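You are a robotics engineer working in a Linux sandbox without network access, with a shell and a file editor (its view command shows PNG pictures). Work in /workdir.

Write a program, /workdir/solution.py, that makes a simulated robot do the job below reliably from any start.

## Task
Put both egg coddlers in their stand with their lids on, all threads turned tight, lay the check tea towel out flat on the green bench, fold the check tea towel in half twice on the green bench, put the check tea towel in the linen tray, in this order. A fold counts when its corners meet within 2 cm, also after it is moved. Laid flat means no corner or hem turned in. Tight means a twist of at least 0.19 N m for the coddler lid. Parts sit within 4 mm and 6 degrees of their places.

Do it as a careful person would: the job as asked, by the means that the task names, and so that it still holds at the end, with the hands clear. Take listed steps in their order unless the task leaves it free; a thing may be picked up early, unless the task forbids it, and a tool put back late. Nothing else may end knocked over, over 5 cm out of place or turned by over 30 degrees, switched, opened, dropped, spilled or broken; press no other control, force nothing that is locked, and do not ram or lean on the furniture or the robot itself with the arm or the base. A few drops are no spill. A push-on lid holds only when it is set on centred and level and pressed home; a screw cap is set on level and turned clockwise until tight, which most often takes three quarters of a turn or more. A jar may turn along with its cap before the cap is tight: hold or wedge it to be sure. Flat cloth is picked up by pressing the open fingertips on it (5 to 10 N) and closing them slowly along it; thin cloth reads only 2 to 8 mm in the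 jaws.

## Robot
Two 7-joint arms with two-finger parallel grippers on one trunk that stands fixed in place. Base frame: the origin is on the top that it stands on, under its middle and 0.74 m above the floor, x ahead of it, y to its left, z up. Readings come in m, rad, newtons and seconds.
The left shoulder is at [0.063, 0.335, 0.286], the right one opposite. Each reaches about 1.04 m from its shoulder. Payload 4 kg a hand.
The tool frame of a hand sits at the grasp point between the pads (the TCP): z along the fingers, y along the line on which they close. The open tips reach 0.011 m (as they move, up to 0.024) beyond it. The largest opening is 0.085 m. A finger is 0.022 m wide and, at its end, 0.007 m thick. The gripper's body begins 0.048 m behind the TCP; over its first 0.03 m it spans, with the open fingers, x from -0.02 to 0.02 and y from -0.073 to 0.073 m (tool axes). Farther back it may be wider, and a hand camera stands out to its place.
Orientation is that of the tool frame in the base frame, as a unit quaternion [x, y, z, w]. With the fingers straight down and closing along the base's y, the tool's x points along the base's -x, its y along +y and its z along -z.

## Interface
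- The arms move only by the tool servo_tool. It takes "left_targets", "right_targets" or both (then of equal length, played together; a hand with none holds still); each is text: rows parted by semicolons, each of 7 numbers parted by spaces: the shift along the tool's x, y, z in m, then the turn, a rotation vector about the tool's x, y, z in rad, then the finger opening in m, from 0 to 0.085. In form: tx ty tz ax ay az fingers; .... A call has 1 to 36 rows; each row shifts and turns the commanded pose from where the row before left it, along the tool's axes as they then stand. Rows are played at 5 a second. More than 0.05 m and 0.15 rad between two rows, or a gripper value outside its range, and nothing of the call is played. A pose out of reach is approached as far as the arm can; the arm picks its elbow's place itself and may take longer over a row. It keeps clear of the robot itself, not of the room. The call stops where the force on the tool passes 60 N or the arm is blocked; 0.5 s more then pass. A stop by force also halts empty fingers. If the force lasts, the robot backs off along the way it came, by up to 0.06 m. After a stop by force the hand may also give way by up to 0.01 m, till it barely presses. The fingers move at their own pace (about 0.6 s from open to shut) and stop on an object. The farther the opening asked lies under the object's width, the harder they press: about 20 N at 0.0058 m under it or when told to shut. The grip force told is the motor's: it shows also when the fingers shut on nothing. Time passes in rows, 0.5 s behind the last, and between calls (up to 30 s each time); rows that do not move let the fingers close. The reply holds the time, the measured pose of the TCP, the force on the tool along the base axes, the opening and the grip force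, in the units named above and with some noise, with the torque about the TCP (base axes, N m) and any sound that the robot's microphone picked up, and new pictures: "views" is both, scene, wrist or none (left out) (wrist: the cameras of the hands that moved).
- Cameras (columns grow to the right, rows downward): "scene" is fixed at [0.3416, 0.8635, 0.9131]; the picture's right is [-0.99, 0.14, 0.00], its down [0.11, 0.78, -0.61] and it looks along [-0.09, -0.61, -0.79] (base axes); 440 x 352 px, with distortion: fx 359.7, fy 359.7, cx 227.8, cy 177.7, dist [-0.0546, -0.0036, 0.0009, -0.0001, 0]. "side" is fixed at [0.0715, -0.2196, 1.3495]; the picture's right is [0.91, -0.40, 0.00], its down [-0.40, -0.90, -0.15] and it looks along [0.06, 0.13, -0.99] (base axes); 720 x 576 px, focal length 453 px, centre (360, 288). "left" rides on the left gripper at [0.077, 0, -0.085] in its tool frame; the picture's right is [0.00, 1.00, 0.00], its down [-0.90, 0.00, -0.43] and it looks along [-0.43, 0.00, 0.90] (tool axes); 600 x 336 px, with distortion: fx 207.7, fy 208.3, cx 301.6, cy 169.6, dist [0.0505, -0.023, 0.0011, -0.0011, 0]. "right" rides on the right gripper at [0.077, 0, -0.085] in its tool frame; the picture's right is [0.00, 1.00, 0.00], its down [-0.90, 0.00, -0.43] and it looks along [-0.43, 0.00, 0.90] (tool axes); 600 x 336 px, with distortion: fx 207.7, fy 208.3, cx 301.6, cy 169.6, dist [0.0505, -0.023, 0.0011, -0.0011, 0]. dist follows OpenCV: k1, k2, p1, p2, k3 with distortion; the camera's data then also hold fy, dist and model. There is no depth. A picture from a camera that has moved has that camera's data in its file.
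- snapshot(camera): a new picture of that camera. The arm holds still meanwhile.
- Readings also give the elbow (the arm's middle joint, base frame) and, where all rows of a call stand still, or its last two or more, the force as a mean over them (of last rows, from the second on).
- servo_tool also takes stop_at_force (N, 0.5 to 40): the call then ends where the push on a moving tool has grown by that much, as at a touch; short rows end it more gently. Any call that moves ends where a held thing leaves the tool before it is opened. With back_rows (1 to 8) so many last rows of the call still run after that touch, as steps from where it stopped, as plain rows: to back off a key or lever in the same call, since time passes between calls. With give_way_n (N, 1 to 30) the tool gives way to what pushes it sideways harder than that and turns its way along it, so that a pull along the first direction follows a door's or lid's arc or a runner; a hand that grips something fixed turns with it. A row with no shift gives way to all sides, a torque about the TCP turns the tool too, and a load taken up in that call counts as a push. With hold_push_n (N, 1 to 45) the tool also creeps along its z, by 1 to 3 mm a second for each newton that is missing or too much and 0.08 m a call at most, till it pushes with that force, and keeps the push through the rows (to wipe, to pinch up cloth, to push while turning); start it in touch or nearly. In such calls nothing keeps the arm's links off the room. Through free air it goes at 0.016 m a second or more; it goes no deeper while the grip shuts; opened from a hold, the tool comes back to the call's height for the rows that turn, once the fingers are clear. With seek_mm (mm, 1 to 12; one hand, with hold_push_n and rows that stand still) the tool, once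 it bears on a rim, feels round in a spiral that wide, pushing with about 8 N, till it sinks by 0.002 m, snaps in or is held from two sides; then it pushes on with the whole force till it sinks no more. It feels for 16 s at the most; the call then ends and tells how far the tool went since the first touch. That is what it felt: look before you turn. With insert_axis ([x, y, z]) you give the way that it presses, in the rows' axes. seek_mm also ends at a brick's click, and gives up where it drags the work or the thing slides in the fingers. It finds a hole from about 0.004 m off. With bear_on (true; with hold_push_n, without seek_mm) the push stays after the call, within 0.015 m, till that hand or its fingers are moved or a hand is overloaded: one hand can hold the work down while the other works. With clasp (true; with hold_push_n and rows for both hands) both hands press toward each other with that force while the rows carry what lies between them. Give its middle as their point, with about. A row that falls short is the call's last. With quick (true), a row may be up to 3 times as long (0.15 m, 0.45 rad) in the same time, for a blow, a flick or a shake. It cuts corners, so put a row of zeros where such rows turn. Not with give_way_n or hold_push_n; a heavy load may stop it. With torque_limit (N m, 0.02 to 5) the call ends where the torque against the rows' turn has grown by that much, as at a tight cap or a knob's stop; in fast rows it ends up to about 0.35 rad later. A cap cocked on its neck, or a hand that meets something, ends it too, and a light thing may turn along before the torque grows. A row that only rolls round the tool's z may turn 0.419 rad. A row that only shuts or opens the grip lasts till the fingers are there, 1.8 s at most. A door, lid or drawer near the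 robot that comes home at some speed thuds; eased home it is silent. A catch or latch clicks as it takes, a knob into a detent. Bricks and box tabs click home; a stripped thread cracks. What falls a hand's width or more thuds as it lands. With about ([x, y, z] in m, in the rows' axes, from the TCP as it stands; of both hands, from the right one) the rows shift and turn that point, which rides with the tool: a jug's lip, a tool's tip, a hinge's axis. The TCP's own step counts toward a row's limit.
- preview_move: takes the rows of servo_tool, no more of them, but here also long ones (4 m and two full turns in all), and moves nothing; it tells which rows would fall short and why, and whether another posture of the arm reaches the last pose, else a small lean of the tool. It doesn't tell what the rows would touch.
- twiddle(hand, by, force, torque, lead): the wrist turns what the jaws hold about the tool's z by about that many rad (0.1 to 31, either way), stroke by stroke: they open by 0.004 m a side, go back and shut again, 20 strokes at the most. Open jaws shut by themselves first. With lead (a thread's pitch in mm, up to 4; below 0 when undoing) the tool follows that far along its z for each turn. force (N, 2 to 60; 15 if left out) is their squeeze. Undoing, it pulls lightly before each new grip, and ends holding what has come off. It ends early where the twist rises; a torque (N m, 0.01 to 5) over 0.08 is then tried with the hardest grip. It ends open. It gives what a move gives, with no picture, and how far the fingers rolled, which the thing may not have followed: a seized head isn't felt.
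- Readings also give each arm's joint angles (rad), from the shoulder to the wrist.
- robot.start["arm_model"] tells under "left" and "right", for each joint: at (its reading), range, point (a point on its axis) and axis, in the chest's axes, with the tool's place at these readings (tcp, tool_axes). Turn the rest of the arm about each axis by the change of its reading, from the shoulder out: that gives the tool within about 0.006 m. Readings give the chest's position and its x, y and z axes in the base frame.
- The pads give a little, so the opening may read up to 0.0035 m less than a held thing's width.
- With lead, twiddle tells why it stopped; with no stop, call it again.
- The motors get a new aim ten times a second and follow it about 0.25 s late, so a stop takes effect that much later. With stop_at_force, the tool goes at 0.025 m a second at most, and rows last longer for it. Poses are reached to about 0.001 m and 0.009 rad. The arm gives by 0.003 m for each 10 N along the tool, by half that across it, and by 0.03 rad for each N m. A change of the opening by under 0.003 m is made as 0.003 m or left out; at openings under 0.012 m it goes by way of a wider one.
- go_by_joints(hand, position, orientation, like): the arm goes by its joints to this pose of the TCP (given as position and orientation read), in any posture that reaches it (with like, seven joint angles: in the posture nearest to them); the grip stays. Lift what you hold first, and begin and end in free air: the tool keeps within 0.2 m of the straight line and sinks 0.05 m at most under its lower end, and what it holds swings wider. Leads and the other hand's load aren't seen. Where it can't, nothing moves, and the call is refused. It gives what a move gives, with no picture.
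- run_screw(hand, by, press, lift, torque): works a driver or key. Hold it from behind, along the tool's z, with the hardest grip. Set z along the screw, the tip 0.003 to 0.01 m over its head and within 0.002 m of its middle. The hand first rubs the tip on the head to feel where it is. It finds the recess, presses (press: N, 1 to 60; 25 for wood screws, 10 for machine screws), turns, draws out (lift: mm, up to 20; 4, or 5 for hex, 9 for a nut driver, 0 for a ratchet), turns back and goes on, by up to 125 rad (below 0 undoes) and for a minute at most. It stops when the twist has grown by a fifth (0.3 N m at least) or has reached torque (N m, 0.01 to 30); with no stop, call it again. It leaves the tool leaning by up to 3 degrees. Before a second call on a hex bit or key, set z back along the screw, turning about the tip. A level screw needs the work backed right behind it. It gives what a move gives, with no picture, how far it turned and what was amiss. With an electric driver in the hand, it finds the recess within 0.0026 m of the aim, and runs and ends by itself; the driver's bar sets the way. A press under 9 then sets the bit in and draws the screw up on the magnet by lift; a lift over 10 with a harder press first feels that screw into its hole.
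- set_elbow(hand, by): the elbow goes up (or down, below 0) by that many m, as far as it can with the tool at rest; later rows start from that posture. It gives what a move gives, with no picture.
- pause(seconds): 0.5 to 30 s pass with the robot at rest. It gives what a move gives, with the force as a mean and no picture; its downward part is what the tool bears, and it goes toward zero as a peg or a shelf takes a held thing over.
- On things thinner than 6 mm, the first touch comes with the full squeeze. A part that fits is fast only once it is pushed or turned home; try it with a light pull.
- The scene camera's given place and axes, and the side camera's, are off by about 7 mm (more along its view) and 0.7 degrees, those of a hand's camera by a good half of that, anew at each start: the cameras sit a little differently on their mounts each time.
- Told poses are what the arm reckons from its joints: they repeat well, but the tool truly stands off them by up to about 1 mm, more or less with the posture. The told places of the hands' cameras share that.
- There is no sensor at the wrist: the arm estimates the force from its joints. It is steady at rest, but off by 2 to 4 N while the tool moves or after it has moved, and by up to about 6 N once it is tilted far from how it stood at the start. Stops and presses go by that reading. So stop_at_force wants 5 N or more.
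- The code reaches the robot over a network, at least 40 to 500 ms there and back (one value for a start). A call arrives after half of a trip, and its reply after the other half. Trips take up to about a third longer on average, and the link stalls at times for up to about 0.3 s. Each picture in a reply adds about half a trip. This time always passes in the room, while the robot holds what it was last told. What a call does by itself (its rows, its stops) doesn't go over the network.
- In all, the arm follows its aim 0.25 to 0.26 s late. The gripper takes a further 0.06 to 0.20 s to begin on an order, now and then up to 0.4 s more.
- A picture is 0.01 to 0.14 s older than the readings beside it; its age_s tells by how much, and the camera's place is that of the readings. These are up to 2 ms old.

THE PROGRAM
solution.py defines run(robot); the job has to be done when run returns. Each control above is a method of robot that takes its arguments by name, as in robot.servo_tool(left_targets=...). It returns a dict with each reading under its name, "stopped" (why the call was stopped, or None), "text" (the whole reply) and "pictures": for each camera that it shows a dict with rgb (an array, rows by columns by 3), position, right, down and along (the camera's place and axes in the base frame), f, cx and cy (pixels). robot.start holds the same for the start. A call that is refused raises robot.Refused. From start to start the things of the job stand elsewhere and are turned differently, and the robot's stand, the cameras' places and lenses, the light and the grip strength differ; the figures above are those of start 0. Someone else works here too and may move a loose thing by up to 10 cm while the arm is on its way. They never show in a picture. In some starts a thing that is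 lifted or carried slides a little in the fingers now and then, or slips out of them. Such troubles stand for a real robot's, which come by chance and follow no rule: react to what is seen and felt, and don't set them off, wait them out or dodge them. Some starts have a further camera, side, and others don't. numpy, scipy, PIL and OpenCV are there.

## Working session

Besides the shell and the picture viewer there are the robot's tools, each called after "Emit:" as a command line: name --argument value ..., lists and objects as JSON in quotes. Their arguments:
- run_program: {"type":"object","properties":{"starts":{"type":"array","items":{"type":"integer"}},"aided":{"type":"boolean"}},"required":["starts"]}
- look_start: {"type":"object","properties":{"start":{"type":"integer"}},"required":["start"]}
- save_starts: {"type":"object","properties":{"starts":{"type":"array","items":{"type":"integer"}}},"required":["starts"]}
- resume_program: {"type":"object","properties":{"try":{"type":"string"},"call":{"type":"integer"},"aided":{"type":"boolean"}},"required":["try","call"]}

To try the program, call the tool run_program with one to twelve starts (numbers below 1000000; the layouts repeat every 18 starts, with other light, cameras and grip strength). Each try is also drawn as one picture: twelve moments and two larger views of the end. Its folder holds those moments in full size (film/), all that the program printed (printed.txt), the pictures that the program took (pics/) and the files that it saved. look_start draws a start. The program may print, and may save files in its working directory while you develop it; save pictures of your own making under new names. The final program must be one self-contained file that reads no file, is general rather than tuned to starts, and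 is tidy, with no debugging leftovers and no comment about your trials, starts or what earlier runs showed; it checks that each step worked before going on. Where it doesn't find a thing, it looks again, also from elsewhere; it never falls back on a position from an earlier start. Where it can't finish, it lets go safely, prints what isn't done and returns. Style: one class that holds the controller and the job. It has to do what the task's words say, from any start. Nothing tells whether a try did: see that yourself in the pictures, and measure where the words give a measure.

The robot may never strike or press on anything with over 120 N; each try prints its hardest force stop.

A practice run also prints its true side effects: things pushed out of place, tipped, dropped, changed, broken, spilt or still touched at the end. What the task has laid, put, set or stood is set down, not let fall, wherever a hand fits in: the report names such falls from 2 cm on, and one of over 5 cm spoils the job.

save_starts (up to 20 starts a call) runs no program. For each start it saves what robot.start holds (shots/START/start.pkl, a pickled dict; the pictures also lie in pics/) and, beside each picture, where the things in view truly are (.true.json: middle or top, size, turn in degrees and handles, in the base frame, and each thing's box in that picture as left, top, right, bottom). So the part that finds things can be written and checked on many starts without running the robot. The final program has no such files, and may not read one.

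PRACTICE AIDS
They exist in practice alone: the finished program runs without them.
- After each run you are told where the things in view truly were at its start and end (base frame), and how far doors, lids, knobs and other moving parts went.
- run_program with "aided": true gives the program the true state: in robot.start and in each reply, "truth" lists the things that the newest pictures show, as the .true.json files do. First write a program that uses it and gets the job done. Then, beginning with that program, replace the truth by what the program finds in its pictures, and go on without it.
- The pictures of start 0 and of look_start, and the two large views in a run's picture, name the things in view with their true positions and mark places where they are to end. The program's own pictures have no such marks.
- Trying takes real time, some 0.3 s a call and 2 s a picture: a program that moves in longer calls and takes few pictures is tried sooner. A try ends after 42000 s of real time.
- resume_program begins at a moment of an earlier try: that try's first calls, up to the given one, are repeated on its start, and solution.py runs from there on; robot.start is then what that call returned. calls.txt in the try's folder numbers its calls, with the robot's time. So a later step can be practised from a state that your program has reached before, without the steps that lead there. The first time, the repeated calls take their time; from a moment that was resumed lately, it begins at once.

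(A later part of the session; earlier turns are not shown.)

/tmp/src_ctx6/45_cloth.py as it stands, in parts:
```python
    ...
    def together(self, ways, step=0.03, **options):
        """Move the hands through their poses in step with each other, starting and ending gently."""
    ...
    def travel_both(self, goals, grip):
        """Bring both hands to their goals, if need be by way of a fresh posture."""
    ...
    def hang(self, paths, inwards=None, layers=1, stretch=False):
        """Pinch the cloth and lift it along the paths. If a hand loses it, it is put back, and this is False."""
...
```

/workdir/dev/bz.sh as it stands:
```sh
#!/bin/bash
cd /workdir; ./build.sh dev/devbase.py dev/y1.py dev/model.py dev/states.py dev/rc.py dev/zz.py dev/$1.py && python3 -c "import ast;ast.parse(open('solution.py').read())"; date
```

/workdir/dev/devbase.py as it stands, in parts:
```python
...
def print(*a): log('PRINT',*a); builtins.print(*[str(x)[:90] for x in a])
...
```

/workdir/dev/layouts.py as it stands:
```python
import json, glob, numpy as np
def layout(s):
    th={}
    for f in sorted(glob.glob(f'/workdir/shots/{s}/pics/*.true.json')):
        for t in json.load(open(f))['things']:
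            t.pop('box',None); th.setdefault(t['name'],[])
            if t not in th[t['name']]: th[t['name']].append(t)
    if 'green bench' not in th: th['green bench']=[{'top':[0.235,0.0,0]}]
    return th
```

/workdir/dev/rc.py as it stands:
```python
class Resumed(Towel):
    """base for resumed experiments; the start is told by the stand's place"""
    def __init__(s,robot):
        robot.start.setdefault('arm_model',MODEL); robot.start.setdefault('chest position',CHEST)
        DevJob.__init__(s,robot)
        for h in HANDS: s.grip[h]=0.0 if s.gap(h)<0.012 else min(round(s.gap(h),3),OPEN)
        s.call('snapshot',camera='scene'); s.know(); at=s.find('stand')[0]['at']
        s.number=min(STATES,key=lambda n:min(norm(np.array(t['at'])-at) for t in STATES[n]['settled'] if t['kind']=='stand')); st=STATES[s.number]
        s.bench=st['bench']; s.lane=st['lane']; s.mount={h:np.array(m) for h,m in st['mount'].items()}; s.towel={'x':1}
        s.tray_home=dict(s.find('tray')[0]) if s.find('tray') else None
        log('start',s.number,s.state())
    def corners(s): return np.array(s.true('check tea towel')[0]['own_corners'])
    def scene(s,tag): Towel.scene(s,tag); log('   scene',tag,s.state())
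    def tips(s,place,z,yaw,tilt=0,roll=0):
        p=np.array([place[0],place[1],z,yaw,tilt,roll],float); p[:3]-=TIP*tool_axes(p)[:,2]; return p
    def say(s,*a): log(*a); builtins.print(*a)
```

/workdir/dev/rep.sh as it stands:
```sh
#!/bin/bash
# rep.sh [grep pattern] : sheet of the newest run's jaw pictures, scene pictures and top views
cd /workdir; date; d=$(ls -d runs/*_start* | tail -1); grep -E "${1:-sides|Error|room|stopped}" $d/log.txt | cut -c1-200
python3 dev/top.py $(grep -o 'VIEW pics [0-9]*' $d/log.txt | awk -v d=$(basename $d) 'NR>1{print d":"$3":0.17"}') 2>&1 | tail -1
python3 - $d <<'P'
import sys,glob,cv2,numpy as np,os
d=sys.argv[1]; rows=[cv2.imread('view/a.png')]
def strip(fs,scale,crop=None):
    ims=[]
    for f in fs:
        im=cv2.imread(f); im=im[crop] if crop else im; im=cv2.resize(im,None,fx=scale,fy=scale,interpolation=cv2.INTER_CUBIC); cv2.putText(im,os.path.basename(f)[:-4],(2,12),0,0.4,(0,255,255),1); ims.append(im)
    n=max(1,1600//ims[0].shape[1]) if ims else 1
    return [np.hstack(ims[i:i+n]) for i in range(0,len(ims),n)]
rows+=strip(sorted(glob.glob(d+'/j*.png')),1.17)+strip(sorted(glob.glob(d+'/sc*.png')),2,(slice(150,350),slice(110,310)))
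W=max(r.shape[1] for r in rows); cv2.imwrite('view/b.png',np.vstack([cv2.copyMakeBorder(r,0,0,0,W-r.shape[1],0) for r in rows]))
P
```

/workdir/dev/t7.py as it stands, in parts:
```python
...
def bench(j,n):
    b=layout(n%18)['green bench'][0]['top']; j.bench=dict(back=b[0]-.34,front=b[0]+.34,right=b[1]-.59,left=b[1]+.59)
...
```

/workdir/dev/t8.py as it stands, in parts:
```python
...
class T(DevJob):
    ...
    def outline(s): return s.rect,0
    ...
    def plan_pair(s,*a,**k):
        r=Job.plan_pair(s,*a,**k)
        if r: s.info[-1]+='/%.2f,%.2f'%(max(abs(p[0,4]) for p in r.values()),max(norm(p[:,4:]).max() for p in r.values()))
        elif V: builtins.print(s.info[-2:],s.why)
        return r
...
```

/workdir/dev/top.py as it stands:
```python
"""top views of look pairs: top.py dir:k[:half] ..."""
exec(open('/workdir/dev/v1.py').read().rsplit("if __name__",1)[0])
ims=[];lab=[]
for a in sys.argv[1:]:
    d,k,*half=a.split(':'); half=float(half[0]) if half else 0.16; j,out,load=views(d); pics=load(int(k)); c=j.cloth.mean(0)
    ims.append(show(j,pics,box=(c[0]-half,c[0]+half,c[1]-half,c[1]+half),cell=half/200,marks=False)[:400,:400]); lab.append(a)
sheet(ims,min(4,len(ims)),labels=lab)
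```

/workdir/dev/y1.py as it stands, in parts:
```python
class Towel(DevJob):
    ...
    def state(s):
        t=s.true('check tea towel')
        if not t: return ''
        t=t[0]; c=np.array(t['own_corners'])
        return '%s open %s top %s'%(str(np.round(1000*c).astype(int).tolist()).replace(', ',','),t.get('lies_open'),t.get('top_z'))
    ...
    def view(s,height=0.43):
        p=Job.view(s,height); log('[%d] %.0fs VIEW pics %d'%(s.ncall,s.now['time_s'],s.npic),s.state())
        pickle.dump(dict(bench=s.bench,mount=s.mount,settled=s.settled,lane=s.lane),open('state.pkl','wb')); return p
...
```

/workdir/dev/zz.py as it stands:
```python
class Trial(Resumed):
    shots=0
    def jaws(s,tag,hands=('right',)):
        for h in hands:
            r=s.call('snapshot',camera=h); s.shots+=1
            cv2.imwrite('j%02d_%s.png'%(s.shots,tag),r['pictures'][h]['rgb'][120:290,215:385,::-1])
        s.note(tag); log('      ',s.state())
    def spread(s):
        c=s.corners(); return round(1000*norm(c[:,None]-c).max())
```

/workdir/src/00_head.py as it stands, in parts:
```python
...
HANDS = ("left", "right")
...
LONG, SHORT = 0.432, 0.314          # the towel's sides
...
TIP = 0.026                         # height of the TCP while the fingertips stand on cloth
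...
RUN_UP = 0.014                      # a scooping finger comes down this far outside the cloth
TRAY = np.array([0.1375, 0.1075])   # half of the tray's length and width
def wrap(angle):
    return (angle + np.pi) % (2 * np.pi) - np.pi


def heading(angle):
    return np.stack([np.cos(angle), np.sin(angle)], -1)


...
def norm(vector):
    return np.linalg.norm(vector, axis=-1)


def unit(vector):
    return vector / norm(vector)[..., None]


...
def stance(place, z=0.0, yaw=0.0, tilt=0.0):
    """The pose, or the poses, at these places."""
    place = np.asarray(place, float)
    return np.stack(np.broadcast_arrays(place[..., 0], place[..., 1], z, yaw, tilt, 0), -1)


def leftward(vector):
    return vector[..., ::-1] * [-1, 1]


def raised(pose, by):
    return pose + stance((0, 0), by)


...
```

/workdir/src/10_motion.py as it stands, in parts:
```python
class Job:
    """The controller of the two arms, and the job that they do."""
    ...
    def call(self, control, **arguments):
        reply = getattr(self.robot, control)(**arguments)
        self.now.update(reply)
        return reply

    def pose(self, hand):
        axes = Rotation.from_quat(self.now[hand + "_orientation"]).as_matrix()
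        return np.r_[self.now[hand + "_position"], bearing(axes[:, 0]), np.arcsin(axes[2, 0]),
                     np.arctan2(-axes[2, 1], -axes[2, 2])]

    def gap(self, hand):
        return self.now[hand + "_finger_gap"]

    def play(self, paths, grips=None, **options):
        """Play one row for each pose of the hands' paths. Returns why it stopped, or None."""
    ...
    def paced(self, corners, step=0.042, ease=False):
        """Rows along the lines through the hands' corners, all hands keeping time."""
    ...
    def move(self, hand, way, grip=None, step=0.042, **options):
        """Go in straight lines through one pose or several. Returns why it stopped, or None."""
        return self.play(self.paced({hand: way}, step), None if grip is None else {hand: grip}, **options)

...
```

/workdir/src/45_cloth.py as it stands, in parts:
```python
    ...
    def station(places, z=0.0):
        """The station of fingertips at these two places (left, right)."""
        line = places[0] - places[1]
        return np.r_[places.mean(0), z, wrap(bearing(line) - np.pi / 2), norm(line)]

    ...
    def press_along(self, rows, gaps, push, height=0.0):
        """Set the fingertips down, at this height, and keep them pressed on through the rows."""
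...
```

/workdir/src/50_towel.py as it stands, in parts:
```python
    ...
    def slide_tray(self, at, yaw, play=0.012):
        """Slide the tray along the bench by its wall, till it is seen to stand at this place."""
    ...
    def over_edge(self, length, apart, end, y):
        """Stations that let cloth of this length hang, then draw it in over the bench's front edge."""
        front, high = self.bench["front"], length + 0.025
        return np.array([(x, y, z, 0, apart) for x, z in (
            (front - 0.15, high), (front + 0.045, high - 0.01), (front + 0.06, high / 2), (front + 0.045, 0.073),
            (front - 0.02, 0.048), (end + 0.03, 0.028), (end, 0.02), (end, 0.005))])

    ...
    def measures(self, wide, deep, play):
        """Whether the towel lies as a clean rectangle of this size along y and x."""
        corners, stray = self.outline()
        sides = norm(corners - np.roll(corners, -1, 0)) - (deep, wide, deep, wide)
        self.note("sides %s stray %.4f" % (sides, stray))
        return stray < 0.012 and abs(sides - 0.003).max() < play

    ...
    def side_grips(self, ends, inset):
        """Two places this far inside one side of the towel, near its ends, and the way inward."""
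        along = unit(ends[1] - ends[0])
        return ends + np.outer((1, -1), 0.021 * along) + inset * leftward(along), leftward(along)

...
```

View /workdir/view/b.png

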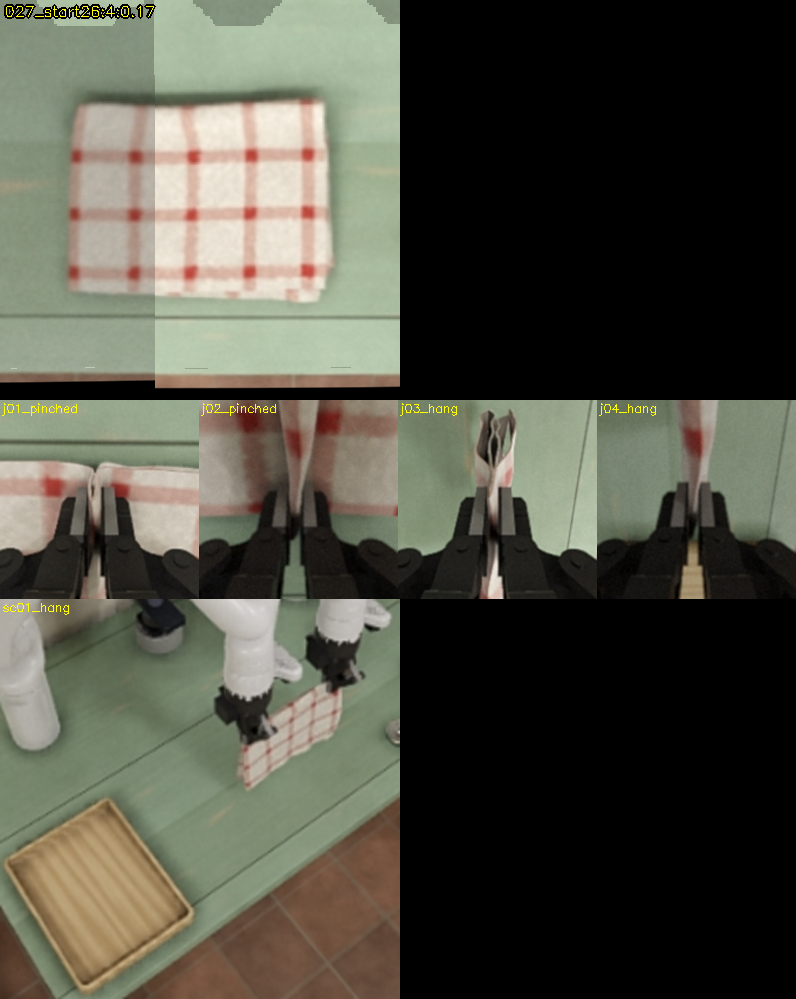

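```bash
cd /workdir
cat > dev/z4.py <<'E'
class Experiment(Trial):
    def main(s):
        s.move('left',s.tips((0.4,0.2),0.2,0))
        for y,w,push,n in ((0,.05,28,8),(.045,.05,13,8),(-.045,.05,13,24),(.09,.05,7,8),(-.09,.05,28,24),(.022,.05,13,2)):
            s.call('snapshot',camera='scene'); a=s.corners(); far=a[:,0].mean()
            P={'left':s.tips((far-0.02,y),0,0),'right':s.tips((far-0.202,y),0,0)}
            if y==0: s.travel_both({h:raised(P[h],0.055) for h in HANDS},w)
            else: s.play(s.paced({h:raised(P[h],0.03) for h in HANDS}),dict.fromkeys(HANDS,w))
            s.together({h:raised(P[h],0.0) for h in HANDS},0.025)
            s.play({h:np.tile(s.pose(h),(5,1)) for h in HANDS},hold_push_n=push); M=[s.now[h+'_moment'][0] for h in HANDS]
            gaps=w*(1-np.clip(np.arange(1,n+5)/n,0,1))
            s.play({h:np.tile(s.pose(h),(len(gaps),1)) for h in HANDS},dict.fromkeys(HANDS,gaps),hold_push_n=push)
            s.call('snapshot',camera='scene'); b=s.corners(); s.jaws('p%d_%d'%(push,n),('left',))
            s.say(y,push,n,'B',np.round(1000*(b-a)[:2,1]),'T',np.round(1000*(b-a)[[3,2],1]),[s.gap(h) for h in HANDS],M)
            gaps=w*np.clip(np.arange(1,11)/8,0,1)
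            s.play({h:np.tile(s.pose(h),(len(gaps),1)) for h in HANDS},dict.fromkeys(HANDS,gaps),hold_push_n=push)
            s.play(s.paced({h:raised(s.pose(h),0.035) for h in HANDS}))
        s.view(0.28);s.view(0.28)
E
dev/bz.sh z4
```

```text
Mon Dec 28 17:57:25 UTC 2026
```

Emit:
resume_program --try "022_start26" --call 93 --aided true

```text
start 26: the program ran to its end; ended at 391 s after 61 calls; force stops 0; side effects: none; picture: runs/028_start26/film.png
truly, at the start (base frame, m): coddler stand middle [0.251, 0.275, 0.01], turned -127.0 degrees; egg coddler middle [0.326, 0.482, 0.029], turned 47.0 degrees; egg coddler middle [0.178, 0.399, 0.029], turned -104.0 degrees; coddler lid middle [0.496, 0.233, 0.018], turned -57.0 degrees; coddler lid middle [0.399, 0.378, 0.018], turned 52.0 degrees; check tea towel middle [0.371, 0.056, 0.017], its own corners [[0.386, 0.178, 0.003], [0.307, 0.142, 0.001], [0.237, 0.003, 0.003], [0.506, -0.045, 0.001]], 31% lying open; green bench top [0.235, 0.05, 0.0], turned 90.0 degrees; dry tray top [0.313, -0.266, 0.006], turned 75.0 degrees; linen tray middle [0.313, -0.266, 0.015], turned 75.0 degrees
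truly, at the end (base frame, m): coddler stand middle [0.251, 0.275, 0.01], turned -127.0 degrees; egg coddler middle [0.326, 0.482, 0.029], turned 47.0 degrees; egg coddler middle [0.178, 0.399, 0.029], turned -104.0 degrees; coddler lid middle [0.496, 0.233, 0.018], turned -57.0 degrees; coddler lid middle [0.399, 0.378, 0.018], turned 52.0 degrees; check tea towel middle [0.423, 0.034, 0.006], its own corners [[0.469, -0.127, 0.001], [0.553, 0.137, 0.001], [0.554, 0.144, 0.004], [0.484, -0.092, 0.004]], 39% lying open; green bench top [0.235, 0.05, 0.0], turned 90.0 degrees; dry tray top [0.423, -0.406, 0.006], turned 90.0 degrees; linen tray middle [0.423, -0.406, 0.015], turned 90.0 degrees
0 28 8 B [ 15. -21.] T [ 15. -22.] [0.0108, 0.008] [0.25, -0.62]
0.045 13 8 B [  4. -26.] T [ 17. -28.] [0.0076, 0.0] [-0.33, -0.47]
-0.045 13 24 B [16.  1.] T [16.  2.] [0.0024, 0.0044] [0.11, -0.38]
0.09 7 8 B [  1. -18.] T [  1. -15.] [0.0064, 0.0024] [-0.1, -0.05]
-0.09 28 24 B [21.  5.] T [20.  5.] [0.0028, 0.0032] [0.12, -0.33]
0.022 13 2 B [ 22. -14.] T [ 41. -15.] [0.012, 0.006] [-0.18, -0.26]
```

```bash
cd /workdir && dev/rep.sh 'Error|stopped|^ +\[\['
```

```text
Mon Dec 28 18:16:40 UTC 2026
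       [[519,-142,1],[526,138,1],[530,137,2],[522,-139,3]] open 0.46 top 0.02
  [13] stopped: stopped in row 2 (left hand): the held thing left the tool; the commanded pose is now the measured one
       [[507,-131,1],[538,113,1],[542,111,2],[518,-115,2]] open 0.42 top 0.022
       [[503,-127,1],[540,136,1],[543,137,2],[513,-111,2]] open 0.43 top 0.024
  [29] stopped: stopped in row 1 (left hand): the held thing left the tool; the commanded pose is now the measured one
       [[500,-142,1],[541,118,1],[541,122,3],[511,-126,2]] open 0.43 top 0.026
       [[508,-121,1],[543,138,1],[544,146,4],[519,-106,1]] open 0.42 top 0.025
  [49] stopped: stopped in row 3 (left hand): the held thing left the tool; the commanded pose is now the measured one
       [[464,-109,1],[555,120,1],[557,127,5],[485,-73,8]] open 0.33 top 0.032
```

View /workdir/view/b.png

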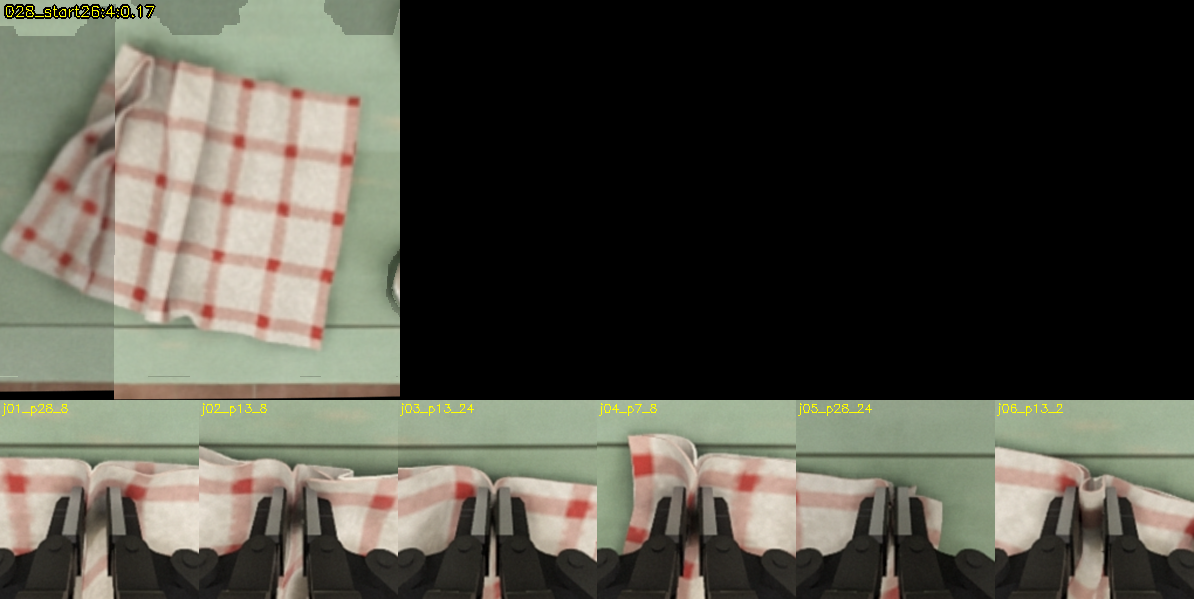

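```bash
cd /workdir
cat > dev/z5.py <<'E'
class Experiment(Trial):
    push,rows=28,14
    def pinch(s,paths,inward=np.zeros(2),width=0.035,step=0.0):
        gaps=width*(1-np.clip(np.arange(-5,s.rows+2)/s.rows,0,1))
        rolls=np.minimum(step/(gaps+0.007),0.2); rows={}
        for hand,path in paths.items():
            rows[hand]=path[0]-stance(np.outer(gaps/2+TIP*rolls,inward)); rows[hand][:,5]=rolls*(leftward(heading(path[0,3]))@inward)
        s.press_along(rows,gaps,s.push,step/2); s.jaws('pinched',('left',))
    def lay(s,st): s.jaws('hang',('left',)); Job.lay(s,st)
    def release(s): s.jaws('laid',('left',)); Job.release(s)
    def fold2(s,w):
        corners=s.outline()[0]
        ends=(corners[[0,1]]+corners[[3,2]])/2; along=unit(ends[1]-ends[0])
        places=ends+np.outer((0.016,-0.02),along)
        stations=s.over_edge(SHORT/2,norm(places[1]-places[0]),s.bench['front']-0.02-SHORT/2,0.03)
        for order in (-1,1):
            if paths:=s.plan_pair(places[::order],[leftward(along)]*2,stations):
                if s.hang(paths,(np.zeros(2),w)): s.lay(stations)
                return order
    def stow(s):
        c=s.outline()[0]
        tray=s.slide_tray(np.array([s.bench['front']-0.19,c[:,1].min()-TRAY[1]-0.03]),0)
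        s.view(0.28)
        places,inward=s.side_grips(s.outline()[0][[3,0]],0.038)
        across=heading(wrap(2*tray['yaw'])/2+np.pi/2)
        pair=tray['at']+np.outer((1,-1),leftward(across))*norm(places[0]-places[1])/2
        stations=np.array([s.station(pair+aside*across,z) for aside,z in ((0.15,0.15),(0.135,0.135),(0.09,0.1),(0.03,0.06),(-0.03,0.035),(-0.055,0.025),(-0.055,0.014))])
        if paths:=s.plan_pair(places,[inward]*2,stations,(tray,),(0.05,0,0.13)):
            if s.hang(paths,(inward,0.036+RUN_UP,0.005)): s.lay(stations)
    def main(s):
        s.view(0.28); order=s.fold2(0.05); s.view(0.28); s.measures(LONG/2,SHORT/2,0.012); s.say('fold2',order,s.spread(),s.state())
        s.push=20; s.rows=10
        s.stow(); s.view(0.28); s.say('stow',s.spread(),s.state())
E
dev/bz.sh z5
```

```text
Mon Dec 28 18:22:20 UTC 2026
```

Emit:
resume_program --try "022_start26" --call 93 --aided true

```text
start 26: the program ran to its end; ended at 320 s after 47 calls; force stops 0; side effects: none; picture: runs/029_start26/film.png
truly, at the start (base frame, m): coddler stand middle [0.251, 0.275, 0.01], turned -127.0 degrees; egg coddler middle [0.326, 0.482, 0.029], turned 47.0 degrees; egg coddler middle [0.178, 0.399, 0.029], turned -104.0 degrees; coddler lid middle [0.496, 0.233, 0.018], turned -57.0 degrees; coddler lid middle [0.399, 0.378, 0.018], turned 52.0 degrees; check tea towel middle [0.371, 0.056, 0.017], its own corners [[0.386, 0.178, 0.003], [0.307, 0.142, 0.001], [0.237, 0.003, 0.003], [0.506, -0.045, 0.001]], 31% lying open; green bench top [0.235, 0.05, 0.0], turned 90.0 degrees; dry tray top [0.313, -0.266, 0.006], turned 75.0 degrees; linen tray middle [0.313, -0.266, 0.015], turned 75.0 degrees
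truly, at the end (base frame, m): coddler stand middle [0.251, 0.275, 0.01], turned -127.0 degrees; egg coddler middle [0.326, 0.482, 0.029], turned 47.0 degrees; egg coddler middle [0.178, 0.399, 0.029], turned -104.0 degrees; coddler lid middle [0.496, 0.233, 0.018], turned -57.0 degrees; coddler lid middle [0.399, 0.378, 0.018], turned 52.0 degrees; check tea towel middle [0.377, -0.216, 0.01], its own corners [[0.274, -0.143, 0.009], [0.271, -0.147, 0.008], [0.267, -0.149, 0.007], [0.275, -0.141, 0.013]], 26% lying open; green bench top [0.235, 0.05, 0.0], turned 90.0 degrees; dry tray top [0.384, -0.213, 0.006], turned 90.0 degrees; linen tray middle [0.384, -0.213, 0.015], turned 90.0 degrees
fold2 -1 20 [[536,143,2],[527,144,2],[518,148,1],[536,141,5]] open 0.26 top 0.026
stow 13 [[274,-143,9],[271,-147,8],[267,-149,7],[275,-141,13]] open 0.26 top 0.027
```

```bash
cd /workdir && dev/rep.sh 'Error|stopped|^ +\[\[|room|pinched|laid|hang|sides'
```

```text
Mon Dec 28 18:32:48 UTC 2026
   room [-0.035  -0.0424 -0.035   0.0239] twist [9.1018 5.7985 9.5872 6.2839]
[7] 250s pinched [ 0.508 -0.002  0.026 -0.006  0.022 -0.016] 0.0068 F[-3. -1. 28.] [ 0.323  0.005  0.026 -0.008  0.004  0.006] 0.0068 F[-1. -4. 28.]
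       [[518,-143,1],[528,136,1],[531,136,2],[520,-140,4]] open 0.46 top 0.021
[10] 255s hang [0.423 0.122 0.208 1.565 0.003 0.   ] 0.0032 F[1. 1. 0.] [ 0.423 -0.062  0.208  1.576  0.007  0.001] 0.0040 F[-2.  1.  1.]
       [[432,139,41],[415,138,41],[414,139,44],[434,140,48]] open 0.07 top 0.199
[11] 262s laid [ 0.396  0.121  0.032  1.571 -0.004 -0.004] 0.0032 F[-1. -0.  4.] [ 0.396 -0.061  0.032  1.574 -0.001 -0.001] 0.0044 F[-2. -1.  4.]
[12] 262s laid [ 0.396  0.121  0.032  1.571 -0.004 -0.004] 0.0032 F[-1. -0.  4.] [ 0.396 -0.061  0.032  1.574 -0.001 -0.001] 0.0044 F[-2. -1.  4.]
       [[533,143,2],[525,145,3],[516,149,1],[534,142,5]] open 0.25 top 0.026
   sides [0.0063 0.0076 0.0044 0.0013] stray 0.0083
   room [-0.0567 -0.0567 -0.0504  0.0182] twist [10.7712  8.0168  7.8687  5.1143]
[37] 302s pinched [ 0.41   0.122  0.026 -1.571  0.011  0.204] 0.0088 F[-5.  2. 18.] [ 0.413 -0.049  0.025 -1.571 -0.007  0.203] 0.0048 F[-5. -2. 19.]
       [[539,147,1],[530,148,2],[519,152,1],[539,145,4]] open 0.22 top 0.029
[40] 309s hang [ 0.291 -0.062  0.174  0.006 -0.002 -0.002] 0.0048 F[-1.  2.  2.] [ 0.466 -0.062  0.175  0.008 -0.004 -0.004] 0.0044 F[-2.  0.  2.]
       [[268,-50,25],[265,-63,25],[264,-65,25],[270,-48,27]] open 0.06 top 0.177
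[41] 312s laid [ 0.294 -0.268  0.039  0.006  0.006  0.004] 0.0048 F[-1.  2.  1.] [ 0.469 -0.267  0.041  0.008  0.004  0.004] 0.0044 F[-2.  1.  6.]
[42] 312s laid [ 0.294 -0.268  0.039  0.006  0.006  0.004] 0.0048 F[-1.  2.  1.] [ 0.469 -0.267  0.041  0.008  0.004  0.004] 0.0044 F[-2.  1.  6.]
       [[273,-143,9],[270,-147,9],[266,-149,7],[275,-141,13]] open 0.22 top 0.042
```

View /workdir/view/b.png

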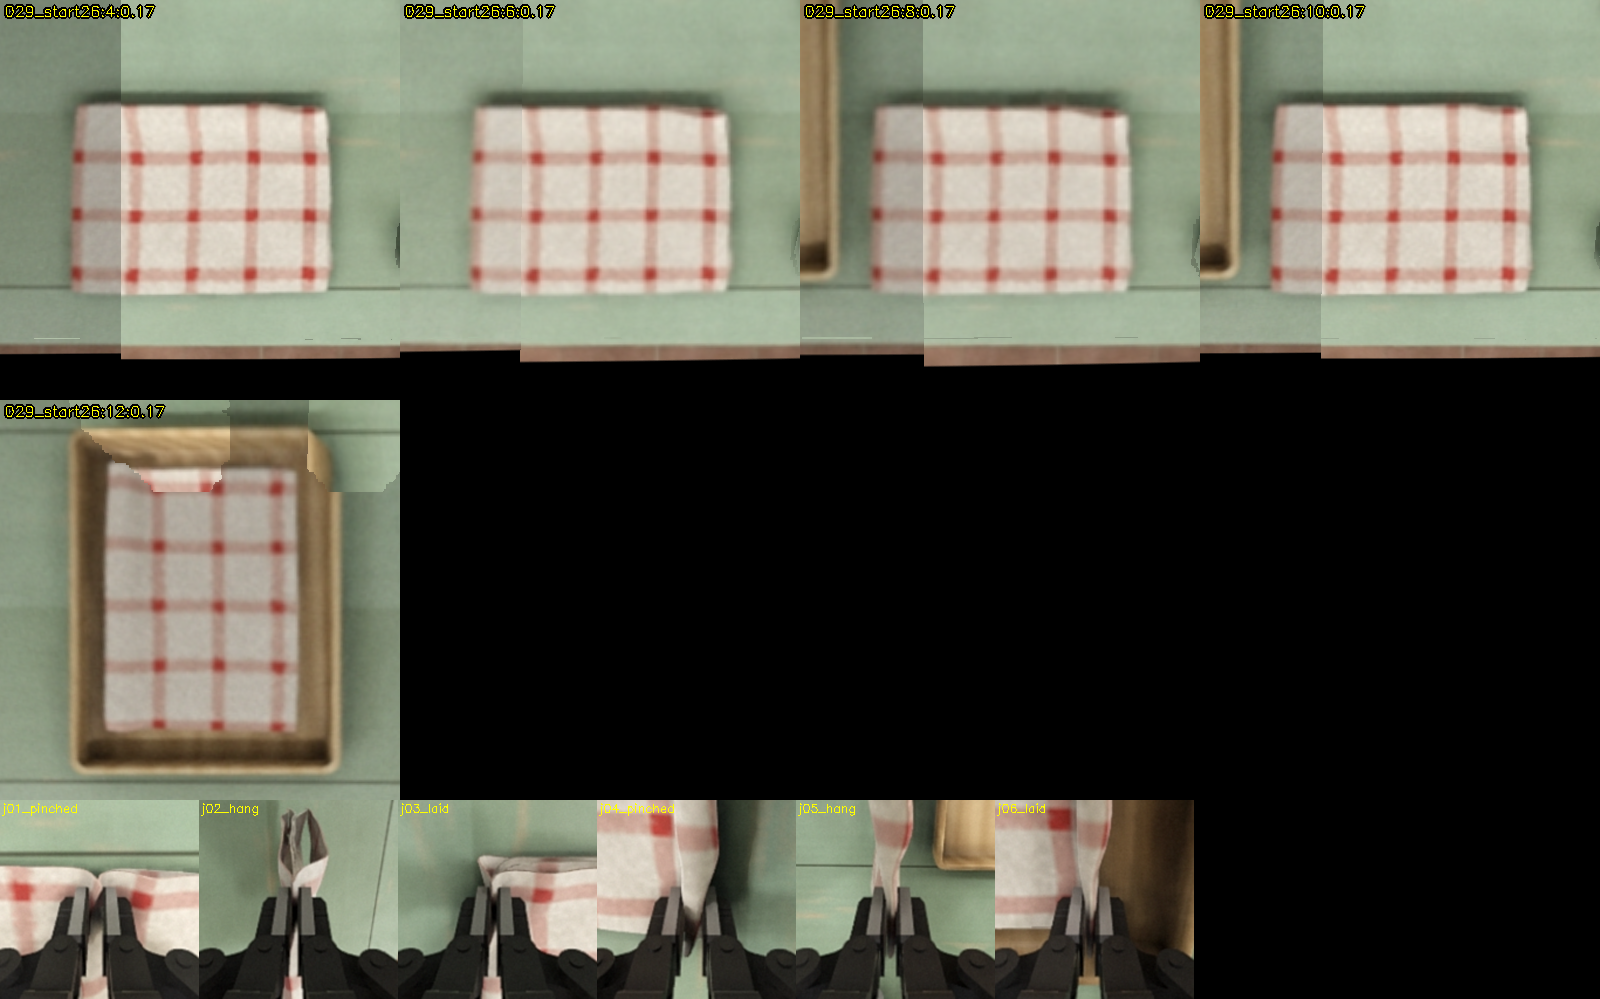

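```bash
cd /workdir
cp -r src /tmp/src_ctx8a; python3 - <<'E'
import sys; sys.path.insert(0,'/workdir/dev')
from layouts import layout
import numpy as np
for n in range(18):
    L=layout(n); b=L['green bench'][0]['top']; s=L['coddler stand'][0]; t=L['dry tray'][0]; w=L['check tea towel'][0]
    print(n,'F %.3f'%(b[0]+.34),'y %.2f..%.2f'%(b[1]-.59,b[1]+.59),'stand',np.round(s['centre'][:2],2),int(s['yaw']+90)%180,'tray',np.round(t['top'][:2],2),int(t['yaw']+180)%180-90,'towel',np.round(w['centre'][:2],2))
E
```

```text
0 F 0.575 y -0.64..0.54 stand [0.17 0.23] 110 tray [ 0.34 -0.41] 26 towel [ 0.3  -0.04]
1 F 0.525 y -0.64..0.54 stand [0.29 0.2 ] 96 tray [ 0.28 -0.39] -12 towel [ 0.32 -0.03]
2 F 0.525 y -0.59..0.59 stand [0.31 0.48] 70 tray [ 0.29 -0.33] 1 towel [0.32 0.  ]
3 F 0.525 y -0.64..0.54 stand [0.23 0.19] 96 tray [ 0.34 -0.37] -22 towel [ 0.27 -0.04]
4 F 0.525 y -0.64..0.54 stand [0.2  0.21] 98 tray [ 0.34 -0.41] -12 towel [ 0.28 -0.11]
5 F 0.575 y -0.59..0.59 stand [0.17 0.09] 166 tray [ 0.4 -0.3] -12 towel [ 0.31 -0.01]
6 F 0.575 y -0.64..0.54 stand [0.39 0.16] 32 tray [ 0.39 -0.39] -28 towel [ 0.38 -0.1 ]
7 F 0.575 y -0.64..0.54 stand [0.32 0.42] 65 tray [ 0.3  -0.44] -14 towel [ 0.37 -0.14]
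8 F 0.575 y -0.54..0.64 stand [0.25 0.28] 143 tray [ 0.31 -0.27] -15 towel [0.37 0.06]
9 F 0.575 y -0.59..0.59 stand [0.44 0.29] 108 tray [ 0.38 -0.3 ] -1 towel [0.32 0.01]
10 F 0.575 y -0.64..0.54 stand [0.15 0.11] 42 tray [ 0.3 -0.4] 20 towel [ 0.31 -0.01]
11 F 0.575 y -0.59..0.59 stand [0.32 0.3 ] 0 tray [ 0.37 -0.27] -4 towel [0.31 0.  ]
12 F 0.525 y -0.64..0.54 stand [0.24 0.23] 72 tray [ 0.34 -0.34] 3 towel [ 0.25 -0.13]
13 F 0.575 y -0.59..0.59 stand [0.34 0.19] 69 tray [ 0.35 -0.33] -15 towel [ 0.34 -0.03]
14 F 0.475 y -0.39..0.79 stand [0.34 0.44] 166 tray [ 0.24 -0.1 ] -7 towel [0.23 0.21]
15 F 0.575 y -0.59..0.59 stand [0.2 0.2] 74 tray [ 0.29 -0.41] 7 towel [ 0.32 -0.03]
16 F 0.475 y -0.39..0.79 stand [0.04 0.64] 139 tray [ 0.29 -0.18] 7 towel [0.26 0.11]
17 F 0.525 y -0.64..0.54 stand [0.17 0.09] 75 tray [ 0.3  -0.41] -32 towel [ 0.25 -0.13]
```

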